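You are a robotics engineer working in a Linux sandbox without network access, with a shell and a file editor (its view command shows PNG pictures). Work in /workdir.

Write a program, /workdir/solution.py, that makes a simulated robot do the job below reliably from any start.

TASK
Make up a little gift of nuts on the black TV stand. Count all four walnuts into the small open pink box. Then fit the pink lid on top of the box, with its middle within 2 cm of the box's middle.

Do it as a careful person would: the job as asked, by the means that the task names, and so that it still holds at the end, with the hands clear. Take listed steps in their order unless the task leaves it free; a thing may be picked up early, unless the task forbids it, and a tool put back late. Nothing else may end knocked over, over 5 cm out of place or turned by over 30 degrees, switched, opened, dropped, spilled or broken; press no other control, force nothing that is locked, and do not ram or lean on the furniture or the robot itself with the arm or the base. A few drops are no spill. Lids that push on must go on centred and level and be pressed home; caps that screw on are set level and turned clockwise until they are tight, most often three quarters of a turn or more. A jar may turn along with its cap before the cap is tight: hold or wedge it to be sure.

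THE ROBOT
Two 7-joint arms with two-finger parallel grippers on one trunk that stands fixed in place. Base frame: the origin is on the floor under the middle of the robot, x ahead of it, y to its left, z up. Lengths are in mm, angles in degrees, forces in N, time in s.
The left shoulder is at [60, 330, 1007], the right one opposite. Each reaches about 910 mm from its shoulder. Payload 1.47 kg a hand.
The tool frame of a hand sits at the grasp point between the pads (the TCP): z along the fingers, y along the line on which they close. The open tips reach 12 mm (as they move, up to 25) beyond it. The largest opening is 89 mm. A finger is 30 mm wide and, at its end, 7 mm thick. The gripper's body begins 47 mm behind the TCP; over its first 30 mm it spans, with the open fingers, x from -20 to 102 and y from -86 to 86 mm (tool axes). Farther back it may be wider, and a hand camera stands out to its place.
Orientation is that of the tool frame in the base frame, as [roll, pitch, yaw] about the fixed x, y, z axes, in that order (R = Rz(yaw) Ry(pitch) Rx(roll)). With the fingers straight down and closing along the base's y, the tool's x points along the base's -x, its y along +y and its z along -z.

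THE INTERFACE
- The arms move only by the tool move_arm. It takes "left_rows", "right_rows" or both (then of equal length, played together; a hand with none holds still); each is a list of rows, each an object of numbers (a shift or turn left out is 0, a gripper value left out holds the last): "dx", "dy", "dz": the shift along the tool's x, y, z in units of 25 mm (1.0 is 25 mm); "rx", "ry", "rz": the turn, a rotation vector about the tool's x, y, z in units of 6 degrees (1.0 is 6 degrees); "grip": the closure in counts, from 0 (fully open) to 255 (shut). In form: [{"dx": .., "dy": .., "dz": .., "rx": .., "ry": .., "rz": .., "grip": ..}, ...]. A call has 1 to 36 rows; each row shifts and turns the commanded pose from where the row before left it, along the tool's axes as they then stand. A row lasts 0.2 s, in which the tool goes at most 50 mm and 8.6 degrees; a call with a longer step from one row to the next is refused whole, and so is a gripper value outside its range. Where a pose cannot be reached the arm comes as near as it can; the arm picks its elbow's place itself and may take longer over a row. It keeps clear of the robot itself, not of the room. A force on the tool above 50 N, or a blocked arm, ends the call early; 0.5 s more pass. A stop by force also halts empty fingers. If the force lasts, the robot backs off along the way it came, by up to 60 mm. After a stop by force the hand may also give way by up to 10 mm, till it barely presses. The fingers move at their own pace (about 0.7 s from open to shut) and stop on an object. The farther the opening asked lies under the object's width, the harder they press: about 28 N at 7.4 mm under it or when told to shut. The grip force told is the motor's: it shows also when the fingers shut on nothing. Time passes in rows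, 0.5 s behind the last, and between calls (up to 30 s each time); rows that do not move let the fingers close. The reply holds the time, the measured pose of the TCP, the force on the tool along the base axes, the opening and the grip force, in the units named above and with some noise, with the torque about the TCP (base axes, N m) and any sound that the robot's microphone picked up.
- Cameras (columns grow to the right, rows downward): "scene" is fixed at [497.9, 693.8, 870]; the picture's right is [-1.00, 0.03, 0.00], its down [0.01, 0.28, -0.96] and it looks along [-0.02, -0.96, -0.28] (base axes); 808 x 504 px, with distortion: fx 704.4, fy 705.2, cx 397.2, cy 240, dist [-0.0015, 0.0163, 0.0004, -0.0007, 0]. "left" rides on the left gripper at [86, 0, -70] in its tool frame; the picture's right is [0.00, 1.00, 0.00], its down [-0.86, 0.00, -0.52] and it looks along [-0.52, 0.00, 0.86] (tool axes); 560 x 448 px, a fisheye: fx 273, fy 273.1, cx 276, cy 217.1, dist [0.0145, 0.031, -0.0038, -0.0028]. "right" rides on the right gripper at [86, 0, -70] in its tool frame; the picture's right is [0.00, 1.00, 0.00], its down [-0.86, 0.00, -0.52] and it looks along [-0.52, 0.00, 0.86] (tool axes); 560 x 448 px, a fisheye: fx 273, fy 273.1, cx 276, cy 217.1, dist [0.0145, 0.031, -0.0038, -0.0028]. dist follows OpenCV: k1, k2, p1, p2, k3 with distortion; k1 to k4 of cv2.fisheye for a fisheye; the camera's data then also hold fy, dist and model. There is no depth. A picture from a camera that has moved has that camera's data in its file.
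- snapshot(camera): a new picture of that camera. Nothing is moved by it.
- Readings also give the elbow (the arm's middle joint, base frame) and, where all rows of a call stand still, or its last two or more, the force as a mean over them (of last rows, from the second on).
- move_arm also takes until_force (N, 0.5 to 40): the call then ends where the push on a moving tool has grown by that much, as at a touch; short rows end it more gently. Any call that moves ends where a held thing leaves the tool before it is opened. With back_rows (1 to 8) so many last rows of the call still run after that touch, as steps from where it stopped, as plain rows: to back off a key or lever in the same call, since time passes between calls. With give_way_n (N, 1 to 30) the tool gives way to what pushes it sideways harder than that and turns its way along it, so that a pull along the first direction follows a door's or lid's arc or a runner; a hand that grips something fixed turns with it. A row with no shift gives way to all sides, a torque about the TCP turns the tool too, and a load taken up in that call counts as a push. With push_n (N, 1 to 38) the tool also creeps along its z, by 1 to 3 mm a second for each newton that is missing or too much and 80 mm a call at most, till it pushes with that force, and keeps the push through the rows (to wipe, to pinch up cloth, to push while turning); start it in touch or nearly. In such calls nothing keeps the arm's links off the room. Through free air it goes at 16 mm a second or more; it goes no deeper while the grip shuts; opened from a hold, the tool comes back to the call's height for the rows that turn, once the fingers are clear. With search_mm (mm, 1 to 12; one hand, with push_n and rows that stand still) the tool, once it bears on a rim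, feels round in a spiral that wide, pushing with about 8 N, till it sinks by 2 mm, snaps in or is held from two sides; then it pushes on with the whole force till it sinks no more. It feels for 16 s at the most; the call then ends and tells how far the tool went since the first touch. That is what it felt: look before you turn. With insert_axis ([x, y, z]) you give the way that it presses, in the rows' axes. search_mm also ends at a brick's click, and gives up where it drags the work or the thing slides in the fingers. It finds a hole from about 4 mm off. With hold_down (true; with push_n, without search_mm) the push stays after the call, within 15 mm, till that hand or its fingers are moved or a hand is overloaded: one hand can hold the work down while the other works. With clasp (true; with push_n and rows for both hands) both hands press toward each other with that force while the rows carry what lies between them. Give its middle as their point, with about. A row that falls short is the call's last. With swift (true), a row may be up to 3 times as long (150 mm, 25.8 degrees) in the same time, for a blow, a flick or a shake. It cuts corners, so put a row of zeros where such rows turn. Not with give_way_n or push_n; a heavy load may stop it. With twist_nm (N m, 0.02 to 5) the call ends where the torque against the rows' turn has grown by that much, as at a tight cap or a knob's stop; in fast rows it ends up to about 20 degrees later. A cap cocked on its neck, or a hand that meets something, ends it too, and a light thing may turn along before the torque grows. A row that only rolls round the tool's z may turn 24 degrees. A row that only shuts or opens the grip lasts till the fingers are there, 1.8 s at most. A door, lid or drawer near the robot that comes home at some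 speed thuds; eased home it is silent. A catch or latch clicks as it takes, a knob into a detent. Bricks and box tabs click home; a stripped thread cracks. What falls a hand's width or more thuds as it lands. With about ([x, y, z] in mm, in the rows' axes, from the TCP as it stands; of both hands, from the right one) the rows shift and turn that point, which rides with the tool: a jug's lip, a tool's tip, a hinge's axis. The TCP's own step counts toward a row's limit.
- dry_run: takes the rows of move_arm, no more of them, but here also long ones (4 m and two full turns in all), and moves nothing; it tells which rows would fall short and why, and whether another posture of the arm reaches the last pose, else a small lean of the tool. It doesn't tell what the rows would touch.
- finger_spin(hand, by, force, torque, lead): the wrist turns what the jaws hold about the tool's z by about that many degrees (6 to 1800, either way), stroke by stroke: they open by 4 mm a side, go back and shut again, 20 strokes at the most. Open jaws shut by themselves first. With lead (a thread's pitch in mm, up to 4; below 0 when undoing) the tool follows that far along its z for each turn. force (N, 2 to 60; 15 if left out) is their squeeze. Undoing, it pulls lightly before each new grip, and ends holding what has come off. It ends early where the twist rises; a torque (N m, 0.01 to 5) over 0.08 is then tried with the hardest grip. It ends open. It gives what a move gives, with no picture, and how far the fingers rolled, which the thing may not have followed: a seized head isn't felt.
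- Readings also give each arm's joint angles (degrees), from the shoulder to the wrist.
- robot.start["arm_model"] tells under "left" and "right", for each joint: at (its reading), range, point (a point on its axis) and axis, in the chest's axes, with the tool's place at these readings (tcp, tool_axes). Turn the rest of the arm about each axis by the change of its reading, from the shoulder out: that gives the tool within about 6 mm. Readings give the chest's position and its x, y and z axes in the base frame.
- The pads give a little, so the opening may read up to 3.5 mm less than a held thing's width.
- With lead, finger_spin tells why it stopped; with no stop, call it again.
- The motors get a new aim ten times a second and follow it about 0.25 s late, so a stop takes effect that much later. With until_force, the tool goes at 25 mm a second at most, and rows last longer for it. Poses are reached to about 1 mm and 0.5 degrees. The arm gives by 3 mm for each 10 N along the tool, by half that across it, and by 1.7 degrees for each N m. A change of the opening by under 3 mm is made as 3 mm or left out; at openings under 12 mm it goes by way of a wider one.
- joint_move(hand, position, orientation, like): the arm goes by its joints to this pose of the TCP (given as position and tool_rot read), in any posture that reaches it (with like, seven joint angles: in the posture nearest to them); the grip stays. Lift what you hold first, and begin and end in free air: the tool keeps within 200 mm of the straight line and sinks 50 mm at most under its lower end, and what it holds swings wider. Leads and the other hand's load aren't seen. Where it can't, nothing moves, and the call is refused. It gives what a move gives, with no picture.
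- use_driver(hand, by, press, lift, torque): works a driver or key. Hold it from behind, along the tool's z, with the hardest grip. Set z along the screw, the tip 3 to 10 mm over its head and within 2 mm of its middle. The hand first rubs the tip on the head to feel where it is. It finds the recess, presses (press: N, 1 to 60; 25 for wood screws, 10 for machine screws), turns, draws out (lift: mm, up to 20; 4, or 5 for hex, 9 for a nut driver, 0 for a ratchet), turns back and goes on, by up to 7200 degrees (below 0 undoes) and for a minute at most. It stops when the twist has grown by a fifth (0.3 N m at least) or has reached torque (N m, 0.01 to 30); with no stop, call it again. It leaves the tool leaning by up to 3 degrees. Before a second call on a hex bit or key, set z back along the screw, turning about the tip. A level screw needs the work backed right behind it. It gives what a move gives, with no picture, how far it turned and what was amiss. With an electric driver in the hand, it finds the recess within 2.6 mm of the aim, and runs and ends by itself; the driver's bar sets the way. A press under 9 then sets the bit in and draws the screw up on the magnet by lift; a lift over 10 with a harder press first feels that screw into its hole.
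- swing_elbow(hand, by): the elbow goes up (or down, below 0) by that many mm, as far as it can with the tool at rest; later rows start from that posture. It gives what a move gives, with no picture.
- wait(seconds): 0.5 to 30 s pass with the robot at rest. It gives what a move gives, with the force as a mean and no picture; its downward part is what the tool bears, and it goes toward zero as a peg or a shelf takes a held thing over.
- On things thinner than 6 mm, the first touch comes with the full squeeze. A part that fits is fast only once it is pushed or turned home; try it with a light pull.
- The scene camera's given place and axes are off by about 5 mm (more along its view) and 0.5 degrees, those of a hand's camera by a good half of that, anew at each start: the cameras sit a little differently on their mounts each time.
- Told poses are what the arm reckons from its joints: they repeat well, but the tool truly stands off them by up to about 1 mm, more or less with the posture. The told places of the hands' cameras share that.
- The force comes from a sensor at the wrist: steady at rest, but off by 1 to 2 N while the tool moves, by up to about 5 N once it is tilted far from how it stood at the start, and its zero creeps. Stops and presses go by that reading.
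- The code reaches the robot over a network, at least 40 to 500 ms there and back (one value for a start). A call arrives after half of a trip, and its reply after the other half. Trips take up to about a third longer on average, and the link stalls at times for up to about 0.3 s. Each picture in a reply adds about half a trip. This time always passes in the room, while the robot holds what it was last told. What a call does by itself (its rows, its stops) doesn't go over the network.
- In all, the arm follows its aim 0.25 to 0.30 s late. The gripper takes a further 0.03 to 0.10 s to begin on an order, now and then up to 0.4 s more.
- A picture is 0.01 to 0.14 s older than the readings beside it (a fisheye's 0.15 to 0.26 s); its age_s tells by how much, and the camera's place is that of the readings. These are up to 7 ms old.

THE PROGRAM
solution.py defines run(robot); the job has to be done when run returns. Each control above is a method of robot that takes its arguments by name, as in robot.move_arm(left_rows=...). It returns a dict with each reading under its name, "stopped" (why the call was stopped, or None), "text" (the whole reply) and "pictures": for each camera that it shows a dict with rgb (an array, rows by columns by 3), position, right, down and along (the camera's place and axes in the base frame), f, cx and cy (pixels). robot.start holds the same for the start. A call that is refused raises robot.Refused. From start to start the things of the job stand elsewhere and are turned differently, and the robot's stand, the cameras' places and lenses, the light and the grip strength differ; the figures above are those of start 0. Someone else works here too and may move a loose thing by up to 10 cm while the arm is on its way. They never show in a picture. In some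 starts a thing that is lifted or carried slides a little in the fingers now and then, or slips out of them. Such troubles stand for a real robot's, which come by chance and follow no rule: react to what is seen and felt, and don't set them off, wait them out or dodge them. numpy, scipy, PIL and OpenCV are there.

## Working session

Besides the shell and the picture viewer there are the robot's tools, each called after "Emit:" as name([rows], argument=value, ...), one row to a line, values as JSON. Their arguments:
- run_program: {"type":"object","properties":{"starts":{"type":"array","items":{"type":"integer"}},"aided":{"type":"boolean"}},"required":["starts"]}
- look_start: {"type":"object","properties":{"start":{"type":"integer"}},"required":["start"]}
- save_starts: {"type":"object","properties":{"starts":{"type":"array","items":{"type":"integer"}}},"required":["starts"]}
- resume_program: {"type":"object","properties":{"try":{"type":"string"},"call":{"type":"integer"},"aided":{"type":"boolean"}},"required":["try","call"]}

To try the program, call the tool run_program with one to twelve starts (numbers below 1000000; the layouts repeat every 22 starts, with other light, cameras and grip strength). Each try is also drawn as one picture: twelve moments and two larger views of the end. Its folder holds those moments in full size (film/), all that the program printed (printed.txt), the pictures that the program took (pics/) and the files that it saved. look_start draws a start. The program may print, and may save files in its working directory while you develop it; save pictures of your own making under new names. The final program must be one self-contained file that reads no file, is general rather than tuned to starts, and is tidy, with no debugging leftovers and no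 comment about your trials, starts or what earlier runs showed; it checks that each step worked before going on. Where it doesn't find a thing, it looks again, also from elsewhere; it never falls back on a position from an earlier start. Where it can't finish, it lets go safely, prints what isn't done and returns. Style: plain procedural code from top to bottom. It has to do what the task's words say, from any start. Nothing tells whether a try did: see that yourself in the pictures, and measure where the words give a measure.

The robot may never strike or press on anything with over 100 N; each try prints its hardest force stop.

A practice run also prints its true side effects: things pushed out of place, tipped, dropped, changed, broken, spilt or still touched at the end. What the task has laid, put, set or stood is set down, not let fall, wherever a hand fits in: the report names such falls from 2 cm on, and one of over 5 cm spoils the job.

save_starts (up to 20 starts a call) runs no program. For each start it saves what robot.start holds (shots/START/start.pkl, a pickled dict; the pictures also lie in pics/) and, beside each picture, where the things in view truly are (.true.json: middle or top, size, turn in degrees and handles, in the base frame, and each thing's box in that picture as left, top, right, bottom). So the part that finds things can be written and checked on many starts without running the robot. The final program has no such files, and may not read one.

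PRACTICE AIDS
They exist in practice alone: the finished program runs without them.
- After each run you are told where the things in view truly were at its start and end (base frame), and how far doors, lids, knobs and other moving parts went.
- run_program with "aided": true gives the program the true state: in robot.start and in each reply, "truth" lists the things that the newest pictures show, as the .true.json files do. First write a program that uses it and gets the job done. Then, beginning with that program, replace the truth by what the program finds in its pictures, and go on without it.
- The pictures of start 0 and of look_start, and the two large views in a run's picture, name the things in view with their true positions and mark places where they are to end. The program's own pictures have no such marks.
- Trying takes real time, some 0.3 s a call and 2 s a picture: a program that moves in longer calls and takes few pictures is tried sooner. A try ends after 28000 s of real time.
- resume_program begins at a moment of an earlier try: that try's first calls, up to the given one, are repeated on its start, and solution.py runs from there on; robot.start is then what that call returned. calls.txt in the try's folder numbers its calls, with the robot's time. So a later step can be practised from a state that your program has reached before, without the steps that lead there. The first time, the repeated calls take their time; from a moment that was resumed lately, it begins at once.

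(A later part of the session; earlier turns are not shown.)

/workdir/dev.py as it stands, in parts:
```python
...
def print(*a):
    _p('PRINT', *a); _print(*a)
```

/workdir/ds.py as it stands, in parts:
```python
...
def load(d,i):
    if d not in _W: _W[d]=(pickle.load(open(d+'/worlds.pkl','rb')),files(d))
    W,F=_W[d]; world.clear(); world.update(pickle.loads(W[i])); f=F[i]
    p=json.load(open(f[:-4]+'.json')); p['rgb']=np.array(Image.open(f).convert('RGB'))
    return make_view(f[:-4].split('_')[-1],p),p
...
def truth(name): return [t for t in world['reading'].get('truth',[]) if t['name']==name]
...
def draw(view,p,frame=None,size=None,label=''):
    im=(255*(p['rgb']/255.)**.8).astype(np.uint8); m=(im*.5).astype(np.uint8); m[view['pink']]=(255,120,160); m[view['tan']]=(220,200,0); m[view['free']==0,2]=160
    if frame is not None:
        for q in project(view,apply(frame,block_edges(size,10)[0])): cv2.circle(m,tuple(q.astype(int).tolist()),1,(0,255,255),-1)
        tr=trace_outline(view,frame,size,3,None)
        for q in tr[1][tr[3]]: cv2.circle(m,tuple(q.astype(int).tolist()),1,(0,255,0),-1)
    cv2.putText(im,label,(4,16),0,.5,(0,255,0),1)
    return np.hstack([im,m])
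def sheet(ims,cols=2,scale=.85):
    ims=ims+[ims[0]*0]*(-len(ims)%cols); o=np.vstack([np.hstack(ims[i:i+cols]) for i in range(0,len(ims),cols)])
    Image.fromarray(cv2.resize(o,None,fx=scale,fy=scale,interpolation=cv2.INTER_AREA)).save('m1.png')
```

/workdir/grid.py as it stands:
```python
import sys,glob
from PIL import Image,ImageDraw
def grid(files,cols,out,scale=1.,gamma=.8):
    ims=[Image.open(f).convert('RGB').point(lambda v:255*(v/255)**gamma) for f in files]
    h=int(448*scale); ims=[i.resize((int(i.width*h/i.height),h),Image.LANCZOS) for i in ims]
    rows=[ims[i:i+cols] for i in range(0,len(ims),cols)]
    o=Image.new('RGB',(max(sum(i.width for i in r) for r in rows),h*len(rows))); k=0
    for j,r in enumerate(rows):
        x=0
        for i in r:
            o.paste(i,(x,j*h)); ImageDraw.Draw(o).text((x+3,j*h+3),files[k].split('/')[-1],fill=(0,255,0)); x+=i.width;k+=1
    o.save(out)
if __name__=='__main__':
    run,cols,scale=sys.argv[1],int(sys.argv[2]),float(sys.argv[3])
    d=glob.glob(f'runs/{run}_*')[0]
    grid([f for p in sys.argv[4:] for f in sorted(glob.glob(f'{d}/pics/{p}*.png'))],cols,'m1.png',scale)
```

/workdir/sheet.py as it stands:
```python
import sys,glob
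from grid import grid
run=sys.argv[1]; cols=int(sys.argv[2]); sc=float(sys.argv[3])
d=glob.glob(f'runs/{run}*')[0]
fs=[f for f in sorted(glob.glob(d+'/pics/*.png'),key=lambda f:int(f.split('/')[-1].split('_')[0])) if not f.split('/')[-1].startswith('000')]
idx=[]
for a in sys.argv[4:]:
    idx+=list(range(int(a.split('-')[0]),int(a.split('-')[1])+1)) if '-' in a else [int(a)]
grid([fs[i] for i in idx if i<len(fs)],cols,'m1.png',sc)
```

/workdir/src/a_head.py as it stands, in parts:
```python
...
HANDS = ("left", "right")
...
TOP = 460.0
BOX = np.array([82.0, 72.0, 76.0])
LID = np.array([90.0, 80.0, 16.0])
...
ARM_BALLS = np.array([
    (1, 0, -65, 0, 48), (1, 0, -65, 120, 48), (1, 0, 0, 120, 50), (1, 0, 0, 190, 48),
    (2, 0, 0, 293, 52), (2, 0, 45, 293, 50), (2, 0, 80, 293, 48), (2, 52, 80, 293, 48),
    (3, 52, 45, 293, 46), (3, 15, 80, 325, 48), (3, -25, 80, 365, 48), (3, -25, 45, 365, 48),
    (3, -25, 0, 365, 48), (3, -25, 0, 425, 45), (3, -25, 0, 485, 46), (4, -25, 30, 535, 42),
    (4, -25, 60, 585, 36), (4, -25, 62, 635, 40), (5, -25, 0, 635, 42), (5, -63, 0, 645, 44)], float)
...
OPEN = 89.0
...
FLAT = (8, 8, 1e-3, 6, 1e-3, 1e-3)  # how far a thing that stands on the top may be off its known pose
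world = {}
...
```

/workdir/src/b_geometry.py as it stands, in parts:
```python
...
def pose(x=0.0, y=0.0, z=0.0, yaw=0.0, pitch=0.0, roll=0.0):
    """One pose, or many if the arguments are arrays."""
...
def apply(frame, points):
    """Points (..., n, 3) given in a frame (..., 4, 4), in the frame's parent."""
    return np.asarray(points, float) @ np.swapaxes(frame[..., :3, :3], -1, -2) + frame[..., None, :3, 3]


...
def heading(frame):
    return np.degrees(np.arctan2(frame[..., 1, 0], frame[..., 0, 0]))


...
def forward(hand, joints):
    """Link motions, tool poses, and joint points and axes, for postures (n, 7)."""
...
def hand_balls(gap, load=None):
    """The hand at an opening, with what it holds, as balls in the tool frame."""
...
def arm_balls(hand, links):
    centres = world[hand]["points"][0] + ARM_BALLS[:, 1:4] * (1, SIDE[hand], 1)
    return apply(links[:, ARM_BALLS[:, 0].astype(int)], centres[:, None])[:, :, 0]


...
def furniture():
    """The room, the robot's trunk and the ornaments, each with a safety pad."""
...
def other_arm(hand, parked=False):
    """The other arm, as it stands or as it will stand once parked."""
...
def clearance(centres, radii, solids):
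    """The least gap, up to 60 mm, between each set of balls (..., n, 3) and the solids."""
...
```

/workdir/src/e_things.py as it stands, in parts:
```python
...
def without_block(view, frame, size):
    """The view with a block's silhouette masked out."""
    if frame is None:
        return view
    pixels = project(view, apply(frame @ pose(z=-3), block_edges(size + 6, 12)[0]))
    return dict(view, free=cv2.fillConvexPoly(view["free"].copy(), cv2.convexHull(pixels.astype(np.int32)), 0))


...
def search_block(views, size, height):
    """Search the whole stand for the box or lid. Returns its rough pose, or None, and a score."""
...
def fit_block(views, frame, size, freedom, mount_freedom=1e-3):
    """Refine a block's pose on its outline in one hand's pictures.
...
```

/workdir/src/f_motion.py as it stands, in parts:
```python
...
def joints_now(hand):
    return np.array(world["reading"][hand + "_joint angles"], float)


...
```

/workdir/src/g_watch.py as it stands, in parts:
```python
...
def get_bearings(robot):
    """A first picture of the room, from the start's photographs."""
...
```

```bash
cd /workdir && grep -n "put a walnut\|move True 3\|move False 3 \|PRINT" runs/011_start2/log.txt | cut -c1-150 | head -14; n=$(grep -n "put_lid_on" runs/011_start2/log.txt | head -1 | cut -d: -f1); tail -n +$n runs/011_start2/log.txt | grep -v "plan_route\|track_nuts" | cut -c1-190 | head -75
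```

```text
24:  43.9 PRINT Setback: the box is not where it was.
81: 117.2     > approach put a walnut into the box left cost 76 end (736.0 191.5 524.6 | y-3.7 p-34.0 r-180.0)
85: 134.4     = move False 3 want [736.  190.8 524.6] at (736.5 190.5 525.6 | y-3.9 p-34.0 r179.9) F [0.2, 0.4, -0.1] gap 32.4  
109: 163.7     > approach put a walnut into the box left cost 66 end (731.5 189.0 532.9 | y12.3 p-34.0 r-180.0)
113: 178.8     = move False 3 want [731.7 189.1 532.9] at (731.4 189.5 532.8 | y12.7 p-34.1 r179.7) F [0.2, 0.0, 0.0] gap 32.4  
137: 208.8     > approach put a walnut into the box left cost 75 end (732.6 193.2 529.5 | y-2.9 p-34.0 r-180.0)
141: 226.3     = move False 3 want [733.  192.9 529.5] at (732.7 193.7 529.5 | y-3.0 p-34.2 r-179.6) F [-0.1, 0.4, 0.1] gap 34.6  
189: 301.5     = move True 3 want [583.9 -72.4 499.7] at (582.6 -71.4 502.6 | y140.0 p44.1 r179.9) F [0.3, 0.2, 0.8] gap 35.6 stopped in row 14 (right
213: 340.1     > approach put a walnut into the box left cost 73 end (738.3 197.4 524.6 | y-2.3 p-34.0 r-180.0)
217: 357.3     = move False 3 want [736.9 195.5 524.6] at (736.7 195.0 525.8 | y-1.6 p-34.2 r-179.6) F [-0.1, 0.0, 0.2] gap 34.9  
264: 429.9     = move False 3 want [707.  181.5 561.7] at (706.1 181.6 562.0 | y51.8 p-40.6 r175.1) F [-0.1, 0.0, -0.1] gap 79.9  
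357: 618.2 PRINT Setback: the lid does not go home.
445: 775.8 PRINT Setback: the lid does not go home.
533: 941.6 PRINT Setback: the lid does not go home.
 364.3 > put_lid_on 
 364.3   > slide_box 
 364.3     > approach turn the box left cost 34 end (687.5 163.5 581.5 | y-41.1 p-45.0 r-180.0)
 373.1     = look #35 (714.7 159.2 581.3 | y-14.7 p-45.1 r-179.8) 
 373.1     = track box True (732.3 195.3 460.0 | y75.3 p-0.0 r-0.0) TRUE [733.0, 195.0, 498.0] y75.0 t0 
 375.1     = set_gap 26 -> 26.6 
 378.5     = move False 4 want [714.1 159.2 536.5] at (713.9 159.0 536.5 | y-14.2 p-44.9 r179.6) F [0.2, -0.1, 0.0] gap 26.6  
 380.1     = set_gap 0 -> 3.2 
 383.4     = move False 12 want [687.  163.7 536.5] at (686.4 164.3 536.3 | y-41.5 p-44.8 r-180.0) F [-0.2, -0.3, 0.5] gap 2.9  
 385.0     = set_gap 22 -> 22.0 
 386.8     = move False  want [686.4 164.3 581.3] at (686.0 164.8 581.6 | y-41.5 p-45.0 r-179.9) F [0.3, 0.0, 0.0] gap 22.0  
 388.1     = look #36 (686.3 164.7 581.5 | y-41.5 p-45.0 r-179.9) 
 388.1     = track box True (718.7 187.3 460.0 | y48.8 p-0.0 r0.0) TRUE [720.0, 188.0, 498.0] y49.0 t0 
 388.1     = track lid True (618.5 110.8 460.0 | y62.4 p-0.0 r0.0) TRUE [620.0, 113.0, 468.0] y-117.0 t0 
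 388.1 > put_lid_on 
 388.1   > take_lid 
 388.1     > approach take the lid left cost 14 end (615.6 105.3 485.5 | y62.4 p-37.0 r-180.0)
 400.5     = look #37 (606.0 86.9 548.6 | y62.4 p-37.2 r-179.8) 
 400.5     = track lid True (620.2 112.9 460.0 | y62.9 p-0.0 r0.0) TRUE [620.0, 113.0, 468.0] y-117.0 t0 
 402.8     = set_gap 89 -> 88.9 
 406.4     = move False 5 want [617.4 107.4 485.5] at (617.2 107.0 485.6 | y62.9 p-36.8 r179.7) F [-0.1, -0.1, 0.0] gap 88.9  
 408.4     = set_gap 0 -> 79.9 
 410.5     = move False  want [607.7  88.6 548.4] at (607.1 87.7 548.2 | y63.0 p-36.9 r-179.9) F [-0.1, -0.1, -0.4] gap 79.9  
 410.5   > lay_lid left
 411.9     = look #38 (607.5 87.7 548.1 | y63.0 p-36.9 r180.0) 
 411.9       = fit_block 1 views share 1.00 worst 1.00 doubt 0.20 
 411.9     = measure_hold (-8.9 -0.4 23.4 | y-0.4 p-37.2 r179.9) lid (610.3 94.0 524.1 | y63.3 p0.3 r-0.3)  TRUE [611.0, 94.0, 531.0] y-117.0 t0 
 411.9     > approach lay the lid on the box left cost 15 end (720.1 182.1 548.0 | y48.3 p-37.2 r-179.6)
 420.3     = look #39 (678.4 140.1 580.3 | y48.4 p-37.2 r-179.8) 
 420.3     = track box True (719.2 187.5 460.0 | y49.1 p-0.0 r0.0) TRUE [720.0, 188.0, 498.0] y49.0 t0 
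 422.3     = look #40 (678.4 140.1 580.2 | y48.4 p-37.2 r-179.7) 
 422.3       = fit_block 1 views share 1.00 worst 1.00 doubt 0.27 
 422.3     = measure_hold (-9.3 -0.3 23.3 | y-0.3 p-36.9 r179.7) lid (682.5 145.4 556.0 | y48.8 p-0.3 r-0.3)  TRUE [683.0, 145.0, 563.0] y-131.0 t1 
 426.9     = move False 4 want [707.  181.5 573.2] at (707.1 181.8 572.8 | y51.5 p-40.7 r175.7) F [0.1, 0.0, -0.1] gap 79.9  
 429.9     = move False 3 want [707.  181.5 561.7] at (706.1 181.6 562.0 | y51.8 p-40.6 r175.1) F [-0.1, 0.0, -0.1] gap 79.9  
 433.1     = move False 5 want [718.3 182.3 561.7] at (718.4 181.3 560.7 | y51.8 p-41.1 r175.1) F [-0.3, 0.0, -0.2] gap 79.9  
 435.2     = move False 5 want [720.9 182.6 556.7] at (721.3 182.2 557.5 | y48.1 p-37.1 r-178.9) F [-1.2, 0.3, 3.2] gap 79.9  
 438.5     = move True 12 want [720.9 182.6 542.2] at (722.3 181.7 555.1 | y48.2 p-36.7 r-179.2) F [-0.1, -0.5, 1.3] gap 79.9 stopped in row 12 (left hand): the force on the tool changed by 
 439.9     = set_gap 89 -> 88.9 
 441.7     = move False  want [720.9 182.  582.6] at (720.8 183.3 582.3 | y48.3 p-36.7 r-179.2) F [0.0, 0.2, -0.1] gap 88.9  
 441.7 > close_box 
 441.7     > examine_lid left
 441.7       > approach have a look left cost 9 end (667.2 137.6 603.3 | y40.0 p-30.0 r180.0)
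 444.7       = look #41 (667.1 137.6 603.2 | y40.1 p-30.1 r179.9) 
 444.7       > approach have a look left cost 52 end (695.6 257.3 586.7 | y-20.0 p-45.0 r180.0)
 455.2       = look #42 (695.7 257.5 586.8 | y-19.8 p-44.7 r179.7) 
 455.2       = fit_block 2 views share 0.89 worst 0.00 doubt 0.19 
 455.2   = examine_lid True (725.8 187.2 531.0 | y49.1 p0.4 r-0.1)  TRUE [726.0, 187.0, 537.0] y-131.0 t1 box TRUE [725.0, 187.0, 498.0] y49.0 t0 
 455.2   > press_lid 
 455.2     > approach press the lid home left cost 32 end (720.0 186.8 569.1 | y4.1 p-44.0 r180.0)
 465.8     = set_gap 16 -> 16.9 
 468.0     = move False 4 want [720.  186.8 581.1] at (720.1 187.5 581.4 | y3.8 p-44.0 r179.9) F [0.0, -0.2, 0.1] gap 16.9  
 475.1     = move False 36 want [720.  186.8 551.1] at (725.4 186.2 567.9 | y4.5 p-45.2 r180.0) F [-5.3, 1.5, 22.6] gap 16.9  
 477.3     = move False  want [720.  186.8 605.1] at (714.9 188.6 587.4 | y3.8 p-42.6 r180.0) F [-0.4, -0.4, 0.1] gap 16.9  
 477.3   = press_lid ('left', False) 
 477.3     > examine_lid left
 477.3       > approach have a look left cost 12 end (666.9 137.8 603.4 | y40.0 p-30.0 r180.0)
 485.2       = look #43 (666.7 137.7 603.4 | y40.0 p-30.1 r179.8) 
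 485.2       > approach have a look left cost 53 end (653.5 213.5 603.4 | y-20.0 p-30.0 r180.0)
 495.3       = look #44 (653.9 213.0 603.6 | y-19.7 p-30.0 r179.9) 
 495.3       = fit_block 2 views share 1.00 worst 1.00 doubt 0.23 
 495.3   = examine_lid True (723.0 187.5 525.0 | y49.5 p0.4 r-0.6)  TRUE [723.0, 187.0, 532.0] y-131.0 t0 box TRUE [722.0, 187.0, 498.0] y49.0 t0 
 495.3   > press_lid 
 495.3     > approach press the lid home left cost 30 end (717.2 187.1 569.1 | y4.5 p-44.0 r180.0)
 504.3     = set_gap 16 -> 16.9 
 506.6     = move False 4 want [717.2 187.1 581.1] at (717.4 187.1 580.7 | y4.4 p-44.1 r180.0) F [-0.1, -0.2, 0.0] gap 16.9  
 513.6     = move False 36 want [717.2 187.1 551.1] at (722.3 185.7 568.2 | y4.6 p-45.4 r179.8) F [-6.8, 1.4, 22.8] gap 16.9  
 515.5     = move False  want [717.2 187.1 605.1] at (711.9 188.1 588.3 | y4.5 p-42.6 r-180.0) F [-0.1, 0.0, 0.0] gap 16.9  
 515.5   = press_lid ('left', False) 
 515.5     > examine_lid left
 515.5       > approach have a look left cost 14 end (664.1 138.1 597.4 | y40.0 p-30.0 r180.0)
 523.4       = look #45 (664.2 138.6 597.2 | y39.9 p-30.2 r179.9) 
 523.4       > approach have a look left cost 56 end (650.8 213.8 597.4 | y-20.0 p-30.0 r180.0)
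 533.6       = look #46 (650.6 213.7 597.6 | y-20.1 p-30.1 r179.9) 
 533.6       = fit_block 2 views share 1.00 worst 1.00 doubt 0.22 
```

```bash
cd /workdir && head -26 runs/011_start2/log.txt | cut -c1-200; python - <<'E'
import json,glob
for s in (0,2,7):
    for f in glob.glob(f'shots/{s}/pics/*left*.true.json')[:1]:
        d=json.load(open(f))
        d=d if isinstance(d,list) else d.get('things',d)
        for t in d:
            if 'walnut' in t['name'] or 'bead' in t['name']: print(s,t)
E
```

```text
   0.0   = track_nuts [632.4 -43.7 487. ]d[2.4 0.3 0. ] [ 590.7 -106.1  487. ]d[ 2.7 -1.1 -0. ] [ 619.4 -151.5  487. ]d[ 4.4 -3.5 -0. ] [ 682.6 -156.3  487. ]d[ 3.6 -1.3  0. ] inbox 0 
   0.0   = track_nuts [628.6 -41.4 487. ]d[-1.4  2.6  0. ] [ 585.7 -102.   487. ]d[-2.3  3.   0. ] [ 613.3 -146.2  487. ]d[-1.7  1.8  0. ] [ 675.9 -152.3  487. ]d[-3.1  2.7  0. ] inbox 0 
   0.0 = get_bearings stand (557.7 -104.4 0.0 | y20.5 p0.0 r0.0) bowl [ 778. -232.    0.] ball [ 668.1 -273.7  491. ] box (731.4 191.1 460.0 | y67.8 p0.0 r0.0) lid (618.9 114.8 460.0 | y62.4 p0.0 r0.0
   0.0 > shift_next_nut 
   0.0     > calibrate left
   0.0       > approach have a look left cost 19 end (669.3 139.0 602.0 | y40.0 p-30.0 r180.0)
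   0.0         = plan_route right legs 4 room 26 
  13.4         = set_gap 89 -> 88.9 
  13.4         = plan_route left legs 4 room -22 
  24.0       = look #0 (669.4 138.9 602.1 | y39.9 p-30.0 r180.0) 
  24.0       = track box True (732.2 186.4 460.0 | y70.9 p0.0 r-0.0) TRUE [733.0, 188.0, 498.0] y71.0 t0 
  24.0       = track lid True (617.9 108.6 460.0 | y62.6 p-0.0 r-0.0) TRUE [620.0, 113.0, 468.0] y-117.0 t0 
  24.0       > approach have a look left cost 56 end (656.0 214.1 602.0 | y-20.0 p-30.0 r180.0)
  24.0         = plan_route left legs 4 room 28 
  34.6       = look #1 (656.0 214.1 602.5 | y-19.9 p-29.9 r-179.9) 
  34.6       = track box True (730.9 186.7 460.0 | y70.9 p0.0 r-0.0) TRUE [733.0, 188.0, 498.0] y71.0 t0 
  34.6       = track lid True (614.7 104.0 460.0 | y62.5 p-0.0 r-0.0) TRUE [620.0, 113.0, 468.0] y-117.0 t0 
  34.6       > approach have a look left cost 60 end (620.5 199.0 636.4 | y-140.0 p15.0 r180.0)
  34.6         = plan_route left legs 4 room 18 
  43.9       = look #2 (620.6 199.4 636.7 | y-140.2 p15.0 r-180.0) 
  43.9       = track box False (730.9 186.7 460.0 | y70.9 p0.0 r-0.0) TRUE [733.0, 188.0, 498.0] y71.0 t0 
  43.9     ! calibrate Trouble('the box is not where it was')
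  43.9 ! shift_next_nut Trouble('the box is not where it was')
  43.9 PRINT Setback: the box is not where it was.
  43.9 > search 
  43.9   > approach have a look left cost 8 end (579.6 26.0 640.8 | y-20.0 p-45.0 r180.0)
0 {'name': 'walnut', 'centre': [470.0, -290.0, 487.0], 'size': [36.0, 31.0, 30.0], 'yaw': 180.0, 'tilt': 0, 'foot_top_z': [472.0, 502.0], 'box': [55, 23, 85, 56]}
0 {'name': 'bead box', 'centre': [569.0, -20.0, 498.0], 'size': [82.0, 72.0, 76.0], 'yaw': 153.0, 'tilt': 0, 'foot_top_z': [460.0, 536.0], 'box': [188, 38, 268, 122]}
0 {'name': 'walnut', 'centre': [430.0, -240.0, 487.0], 'size': [36.0, 31.0, 30.0], 'yaw': 180.0, 'tilt': 0, 'foot_top_z': [472.0, 502.0], 'box': [71, -8, 106, 27]}
0 {'name': 'walnut', 'centre': [500.0, -220.0, 487.0], 'size': [36.0, 31.0, 30.0], 'yaw': 180.0, 'tilt': 0, 'foot_top_z': [472.0, 502.0], 'box': [91, 33, 120, 65]}
0 {'name': 'walnut', 'centre': [470.0, -170.0, 487.0], 'size': [36.0, 31.0, 30.0], 'yaw': 180.0, 'tilt': 0, 'foot_top_z': [472.0, 502.0], 'box': [116, 8, 146, 40]}
0 {'name': 'bead box lid', 'centre': [707.0, 25.0, 468.0], 'size': [90.0, 80.0, 16.0], 'yaw': 36.0, 'tilt': 0, 'foot_top_z': [460.0, 476.0], 'box': [229, 127, 302, 197]}
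2 {'name': 'walnut', 'centre': [679.0, -155.0, 487.0], 'size': [36.0, 31.0, 30.0], 'yaw': -135.0, 'tilt': 0, 'foot_top_z': [472.0, 502.0], 'box': [91, 237, 110, 256]}
2 {'name': 'bead box', 'centre': [733.0, 188.0, 498.0], 'size': [82.0, 72.0, 76.0], 'yaw': 71.0, 'tilt': 0, 'foot_top_z': [460.0, 536.0], 'box': [259, 244, 323, 314]}
2 {'name': 'walnut', 'centre': [615.0, -148.0, 487.0], 'size': [36.0, 31.0, 30.0], 'yaw': -135.0, 'tilt': 0, 'foot_top_z': [472.0, 502.0], 'box': [81, 207, 101, 227]}
2 {'name': 'walnut', 'centre': [630.0, -44.0, 487.0], 'size': [36.0, 31.0, 30.0], 'yaw': -97.0, 'tilt': 0, 'foot_top_z': [472.0, 502.0], 'box': [134, 214, 156, 234]}
2 {'name': 'walnut', 'centre': [588.0, -105.0, 487.0], 'size': [36.0, 31.0, 30.0], 'yaw': 37.0, 'tilt': 0, 'foot_top_z': [472.0, 502.0], 'box': [96, 191, 118, 213]}
2 {'name': 'bead box lid', 'centre': [620.0, 113.0, 468.0], 'size': [90.0, 80.0, 16.0], 'yaw': -117.0, 'tilt': 0, 'foot_top_z': [460.0, 476.0], 'box': [205, 177, 278, 245]}
7 {'name': 'walnut', 'centre': [679.0, -155.0, 487.0], 'size': [36.0, 31.0, 30.0], 'yaw': -135.0, 'tilt': 0, 'foot_top_z': [472.0, 502.0], 'box': [99, 230, 118, 246]}
7 {'name': 'bead box', 'centre': [488.0, 190.0, 498.0], 'size': [82.0, 72.0, 76.0], 'yaw': 45.0, 'tilt': 0, 'foot_top_z': [460.0, 536.0], 'box': [244, 93, 330, 179]}
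7 {'name': 'walnut', 'centre': [615.0, -148.0, 487.0], 'size': [36.0, 31.0, 30.0], 'yaw': -135.0, 'tilt': 0, 'foot_top_z': [472.0, 502.0], 'box': [91, 201, 109, 219]}
7 {'name': 'walnut', 'centre': [651.0, -85.0, 487.0], 'size': [36.0, 31.0, 30.0], 'yaw': -135.0, 'tilt': 0, 'foot_top_z': [472.0, 502.0], 'box': [125, 217, 144, 236]}
7 {'name': 'walnut', 'centre': [594.0, -71.0, 487.0], 'size': [36.0, 31.0, 30.0], 'yaw': -135.0, 'tilt': 0, 'foot_top_z': [472.0, 502.0], 'box': [123, 189, 143, 208]}
7 {'name': 'bead box lid', 'centre': [721.0, 174.0, 468.0], 'size': [90.0, 80.0, 16.0], 'yaw': 56.0, 'tilt': 0, 'foot_top_z': [460.0, 476.0], 'box': [244, 226, 307, 277]}
```

```bash
cd /workdir && cat t14.py lib.py fake.py | head -90; ls shots
```

```text
import sys,time,lib,os
src=open('solution.py').read(); os.makedirs('/tmp/w',exist_ok=True)
class R: pass
for s in map(int,sys.argv[1:]):
    os.chdir('/workdir'); r=R(); r.start=lib.load(s); T=lib.truth(s); os.chdir('/tmp/w')
    g={}; exec(src,g); t=time.process_time(); g['get_bearings'](r); w=g['world']; t1=time.process_time()
    o='%d %.1fs nuts %d tray %s %s '%(s,t1-t,len(w['nuts']),g['_f'](w['tray']),[(t['centre'],t['yaw']) for t in T.get('tablet case',[])])
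    for h in g['HANDS']:
        p=w[h]['park']; o+=' park %s %.0f'%(g['_f'](p['poses'][0]),p['cost'])
    n,p,d=g['choose_nut'](); t2=time.process_time()
    l=g['plan_look'](p['hand'],w['box'][:3,3]); t3=time.process_time(); rt=g['plan_route'](p['hand'],l['joints']); t4=time.process_time()
    print(o,'choose %.1f look %.1f route %.1f legs %d'%(t2-t1,t3-t2,t4-t3,len(rt)),flush=True)
import pickle,json,numpy as np,cv2
from scipy.spatial.transform import Rotation as Rot
def load(s): return pickle.load(open(f'shots/{s}/start.pkl','rb'))
def truth(s):
    T={}
    for c in ['scene','left','right']:
        for t in json.load(open(f'shots/{s}/pics/000_{c}.true.json'))['things']:
            T[(t['name'],tuple(t['centre']))]=t
    out={}
    for k in sorted(T): out.setdefault(k[0],[]).append(T[k])
    return out
def axes(p):
    A=np.array([p['right'],p['down'],p['along']],float)
    u,_,v=np.linalg.svd(A); return u@v
def project(p,P):
    P=np.asarray(P,float); c=(P-np.asarray(p['position']))@axes(p).T
    x,y,z=c[...,0],c[...,1],c[...,2]; k=p['dist']
    if p['model']=='fisheye':
        r=np.hypot(x,y)+1e-9; t=np.arctan2(r,z); t2=t*t
        s=t*(1+t2*(k[0]+t2*(k[1]+t2*(k[2]+t2*k[3]))))/r
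        u,v=x*s,y*s
        u=np.where(t>1.45,1e4,u)
    else:
        z=np.maximum(z,1e-3);a,b=x/z,y/z; r2=a*a+b*b; s=1+r2*(k[0]+r2*(k[1]+r2*k[4]))
        u=a*s+2*k[2]*a*b+k[3]*(r2+2*a*a); v=b*s+k[2]*(r2+2*b*b)+2*k[3]*a*b
    return np.stack([p['cx']+p['f']*u,p['cy']+p['fy']*v],-1)
def rays(p,uv):
    uv=np.asarray(uv,float); a=(uv[...,0]-p['cx'])/p['f']; b=(uv[...,1]-p['cy'])/p['fy']; k=p['dist']
    if p['model']=='fisheye':
        rd=np.hypot(a,b)+1e-9; t=rd.copy()
        for _ in range(12):
            t2=t*t; t=rd/(1+t2*(k[0]+t2*(k[1]+t2*(k[2]+t2*k[3]))))
        d=np.stack([a/rd*np.sin(t),b/rd*np.sin(t),np.cos(t)],-1)
    else:
        x,y=a.copy(),b.copy()
        for _ in range(8):
            r2=x*x+y*y; s=1+r2*(k[0]+r2*(k[1]+r2*k[4]))
            x,y=(a-2*k[2]*x*y-k[3]*(r2+2*x*x))/s,(b-k[2]*(r2+2*y*y)-2*k[3]*x*y)/s
        d=np.stack([x,y,np.ones_like(x)],-1); d/=np.linalg.norm(d,axis=-1,keepdims=True)
    return d@axes(p)
def hit(p,uv,z):
    d=rays(p,uv); o=np.asarray(p['position']); return o+d*((z-o[2])/d[...,2])[...,None]
def room(s):
    "base<-room transform (room = start 0 base)"
    b=truth(s%22)['pedestal bowl'][0]; R=Rot.from_euler('z',b['yaw']+114,degrees=True).as_matrix()
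    t=np.array(b['centre'])-R@np.array([487,-420,537.]); return R,t
def inroom(s,p):
    R,t=room(s); q=dict(p); q['position']=R.T@(np.array(p['position'])-t)
    for k in ['right','down','along']: q[k]=R.T@np.array(p[k])
    return q
def ortho(p,z,x0,x1,y0,y1,mm=1.):
    xs=np.arange(x1,x0,-mm); ys=np.arange(y1,y0,-mm)
    X,Y=np.meshgrid(xs,ys,indexing='ij'); uv=project(p,np.stack([X,Y,np.full_like(X,z)],-1)).astype(np.float32)
    return cv2.remap(p['rgb'],uv[...,0],uv[...,1],cv2.INTER_LINEAR)
import glob as _g
from PIL import Image
def pic(run,name):
    f=_g.glob(f'runs/{run}_*/pics/{name}*.png')[0] if '/' not in name else name
    p=json.load(open(f[:-4]+'.json')); p['rgb']=np.array(Image.open(f).convert('RGB'))
    for k in('position','right','down','along','dist'): p[k]=np.array(p[k],float)
    return p
import sys; from lib import load
exec(open('solution.py').read())
class Rb:
    Refused=KeyError
    def __init__(s,n): s.start=load(n); s.st=dict(s.start); s.st['truth']=[]
    def snapshot(s,**k): return s.st
    def joint_move(s,hand,position,orientation,like):
        s.st.update({hand+'_position':np.round(position,1),hand+'_tool_rot':np.round(orientation,1),hand+'_joint angles':np.round(like,1).tolist(),'text':''}); return s.st
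    def move_arm(s,**k):
        for h in('left','right'):
            if h+'_rows' in k:
                p,R=pose(h)
                for r in k[h+'_rows']:
                    p=p+R@[25*r.get(a,0) for a in('dx','dy','dz')]; R=R@Rot.from_rotvec([6*r.get(a,0) for a in('rx','ry','rz')],degrees=True).as_matrix()
                s.joint_move(h,p,Rot.from_matrix(R).as_euler('xyz',degrees=True),ik(h,p,R,ST[h+'_joint angles'])[0])
        return s.st
run(Rb(int(sys.argv[1])))
0
1
10
11
12
13
14
15
16
17
18
19
2
20
21
22
23
24
25
26
27
28
29
3
30
31
32
33
34
35
36
37
38
39
4
5
6
7
8
9
```

```bash
cd /workdir && python sheet.py 011_start2 3 1.0 0 1 2 && cat t15.py ds.py
```

```text
from ds import *
ims=[]
for a in sys.argv[1:]:
    d,i,name=a.split(':'); i=int(i); size=BOX if name=='box' else LID
    v,p=load(glob.glob('runs/'+d+'*')[0],i); t=tpose(name); v=without_block(v,world['lid' if name=='box' else 'box'],LID if name=='box' else BOX)
    fit=fit_block([v],t,size,FLAT); f=fit['pose']
    im=draw(v,p,f,size,a); c=project(v,apply(f,[(0,0,size[2]*.6)]))[0].astype(int); x0=np.clip(c[0]-140,0,280); y0=np.clip(c[1]-112,0,224)
    im=np.hstack([im[y0:y0+224,x0:x0+280],im[y0:y0+224,560+x0:840+x0]]); ims.append(cv2.resize(im,None,fx=2,fy=2,interpolation=cv2.INTER_NEAREST))
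    print(a,apart(f,t).round(1),fit['share'],fit['worst'])
sheet(ims)
import glob,pickle,json,sys,copy,numpy as np
from PIL import Image
exec('\n'.join(open(f).read() for f in sorted(glob.glob('src/*.py'))))
np.set_printoptions(suppress=True,precision=1,linewidth=200)
def files(d): return [f for f in sorted(glob.glob(d+'/pics/*.png'),key=lambda f:int(f.split('/')[-1].split('_')[0])) if not f.split('/')[-1].startswith('000')]
_W={}
def load(d,i):
    if d not in _W: _W[d]=(pickle.load(open(d+'/worlds.pkl','rb')),files(d))
    W,F=_W[d]; world.clear(); world.update(pickle.loads(W[i])); f=F[i]
    p=json.load(open(f[:-4]+'.json')); p['rgb']=np.array(Image.open(f).convert('RGB'))
    return make_view(f[:-4].split('_')[-1],p),p
def count(d): return len(pickle.load(open(d+'/worlds.pkl','rb')))
def truth(name): return [t for t in world['reading'].get('truth',[]) if t['name']==name]
def tpose(name):
    t=truth({'box':'bead box','lid':'bead box lid'}[name])
    return pose(*t[0]['centre'][:2],t[0]['centre'][2]-t[0]['size'][2]/2,t[0]['yaw']) if t else None
def draw(view,p,frame=None,size=None,label=''):
    im=(255*(p['rgb']/255.)**.8).astype(np.uint8); m=(im*.5).astype(np.uint8); m[view['pink']]=(255,120,160); m[view['tan']]=(220,200,0); m[view['free']==0,2]=160
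    if frame is not None:
        for q in project(view,apply(frame,block_edges(size,10)[0])): cv2.circle(m,tuple(q.astype(int).tolist()),1,(0,255,255),-1)
        tr=trace_outline(view,frame,size,3,None)
        for q in tr[1][tr[3]]: cv2.circle(m,tuple(q.astype(int).tolist()),1,(0,255,0),-1)
    cv2.putText(im,label,(4,16),0,.5,(0,255,0),1)
    return np.hstack([im,m])
def sheet(ims,cols=2,scale=.85):
    ims=ims+[ims[0]*0]*(-len(ims)%cols); o=np.vstack([np.hstack(ims[i:i+cols]) for i in range(0,len(ims),cols)])
    Image.fromarray(cv2.resize(o,None,fx=scale,fy=scale,interpolation=cv2.INTER_AREA)).save('m1.png')
```

View /workdir/m1.png

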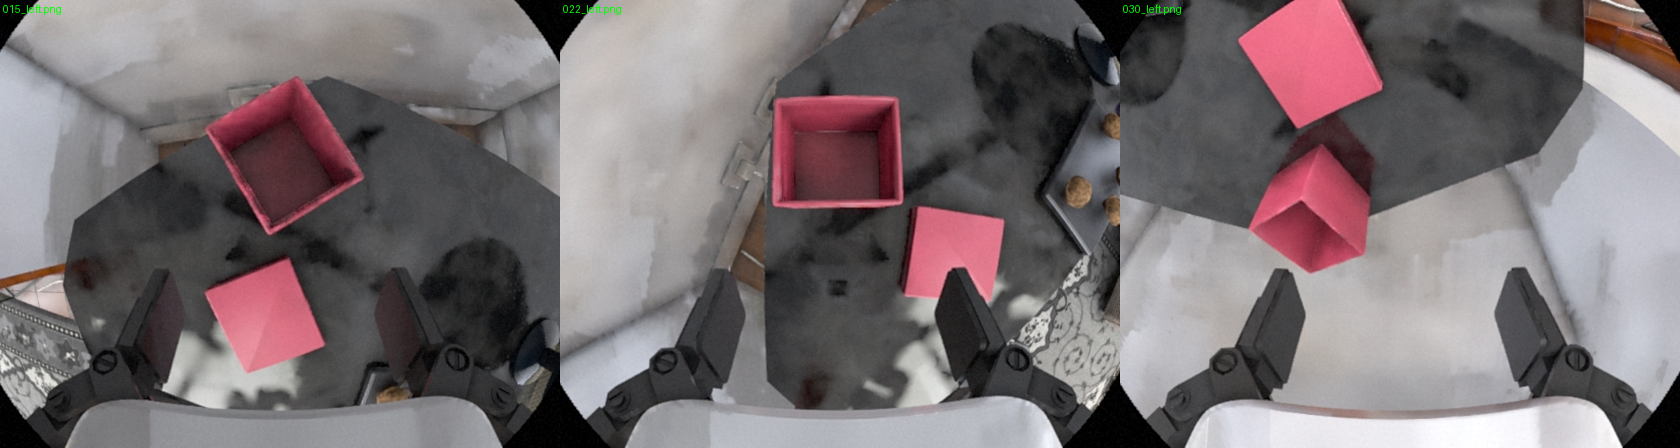

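```bash
cd /workdir && cat > t18.py <<'E'
from ds import *
d=glob.glob('runs/'+sys.argv[1]+'*')[0]; i=int(sys.argv[2]); name=sys.argv[3]
size=BOX if name=='box' else LID
v,p=load(d,i); v=without_block(v,world['lid' if name=='box' else 'box'],LID if name=='box' else BOX)
cal=world[v['name']]['calibrated']
gs=[world[name]] if world[name] is not None else []
r,sc=search_block([v],size,TOP); print('search',sc)
if r is not None: gs+=list(r@pose(yaw=np.array([0,90])))
ims=[]
for g in gs:
    f=fit_block([v],g,size,FLAT,1e-3 if cal else 1.); print(g[:2,3],heading(g),'->',f['pose'][:2,3],heading(f['pose']),{k:round(f[k],2) for k in('share','worst','doubt')})
    m=world[v['name']]['mount']; world[v['name']]['mount']=f['mount']; ims.append(draw(v,p,f['pose'],size)); world[v['name']]['mount']=m
print(truth('bead box' if name=='box' else 'bead box lid'))
sheet(ims,1,1)
E
python t18.py 011_start2 2 box
cat > t19.py <<'E'
import lib
from ds import *
class R: pass
for s in range(22):
    r=R(); r.start=lib.load(s); world.clear(); get_bearings(r); o=''
    for h in HANDS:
        links,tool,_,_=forward(h,joints_now(h)[None]); S=furniture()+other_arm(h); n=len(furniture())
        a=[clearance(arm_balls(h,links),ARM_BALLS[:,4],[x])[0] for x in S]; b=hand_balls(OPEN); c=[clearance(apply(tool,b[:,:3]),b[:,3],[x])[0] for x in S]
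        o+=' %s %s arm %.0f(%d) hand %.0f(%d)'%(h,tool[0,:3,3].round(),min(a),np.argmin(a),min(c),np.argmin(c))
    print(s,n,o,flush=True)
E
python t19.py
```

```text
search 0.9807692307692308
[730.9 186.7] 70.85876778218817 -> [733.3 188.2] 70.95752291690928 {'share': np.float64(0.69), 'worst': np.float64(0.43), 'doubt': np.float64(3.01)}
[732.9 187.9] 70.2 -> [733.5 188.4] 70.95208262155641 {'share': np.float64(0.69), 'worst': np.float64(0.43), 'doubt': np.float64(3.01)}
[732.9 187.9] 160.2 -> [727.7 184.6] 164.4341365865795 {'share': np.float64(0.24), 'worst': np.float64(0.0), 'doubt': np.float64(3.08)}
[{'name': 'bead box', 'centre': [733.0, 188.0, 498.0], 'size': [82.0, 72.0, 76.0], 'yaw': 71.0, 'tilt': 0, 'foot_top_z': [460.0, 536.0]}]
0 12  left [639.  43. 818.] arm 50(1) hand 23(0) right [ 329. -212.  855.] arm 60(0) hand 60(0)
1 12  left [352. 171. 811.] arm 42(3) hand 60(0) right [ 502. -178.  756.] arm 60(0) hand 60(0)
2 12  left [500. 168. 762.] arm -22(3) hand 60(0) right [ 622. -205.  846.] arm 60(0) hand 26(0)
3 12  left [320. 225. 782.] arm 60(0) hand 60(0) right [ 479. -114.  757.] arm 60(0) hand 60(0)
4 12  left [322. 222. 850.] arm 60(0) hand 60(0) right [ 627. -202.  752.] arm 60(0) hand 44(0)
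5 12  left [354. 167. 815.] arm 42(3) hand 60(0) right [ 481. -249.  803.] arm 60(0) hand 60(0)
6 12  left [372. 275. 821.] arm 57(2) hand 60(0) right [ 537. -156.  751.] arm 60(0) hand 60(0)
7 12  left [484. 175. 801.] arm 22(3) hand 60(0) right [ 517. -195.  795.] arm 60(0) hand 60(0)
8 12  left [444. 130. 759.] arm 60(0) hand 60(0) right [ 231. -569.  817.] arm 51(0) hand 6(0)
9 12  left [578. 277. 821.] arm -10(3) hand 9(0) right [ 531. -116.  762.] arm 60(0) hand 60(0)
10 12  left [619. 167. 854.] arm 25(1) hand 13(1) right [ 359. -291.  816.] arm 36(0) hand 56(0)
11 12  left [350. 176. 806.] arm 60(0) hand 60(0) right [ 575. -186.  857.] arm 55(0) hand 10(0)
12 12  left [332. 207. 852.] arm 60(0) hand 60(0) right [ 535. -169.  838.] arm 60(0) hand 60(0)
13 12  left [332. 209. 748.] arm 60(0) hand 59(6) right [ 625. -169.  849.] arm 46(0) hand -1(0)
14 12  left [336. 201. 822.] arm 60(0) hand 60(0) right [ 614. -104.  828.] arm 60(0) hand 60(0)
15 12  left [346. 183. 769.] arm 39(2) hand 60(0) right [ 580. -259.  821.] arm 60(0) hand 60(0)
16 12  left [357. 161. 851.] arm 38(3) hand 60(0) right [ 587. -269.  791.] arm 60(0) hand 60(0)
17 12  left [341. 192. 802.] arm 60(3) hand 60(0) right [ 505. -156.  812.] arm 60(0) hand 60(0)
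18 12  left [347. 183. 844.] arm 33(3) hand 60(0) right [ 474. -216.  782.] arm 60(0) hand 60(0)
19 12  left [467. 213. 780.] arm 28(1) hand 60(0) right [ 587. -256.  812.] arm 60(0) hand 42(0)
20 12  left [332. 208. 776.] arm 43(2) hand 60(0) right [ 571. -239.  776.] arm 60(0) hand 57(0)
21 12  left [559.  26. 811.] arm 31(1) hand 60(0) right [ 317. -337.  799.] arm 60(0) hand 57(0)
```

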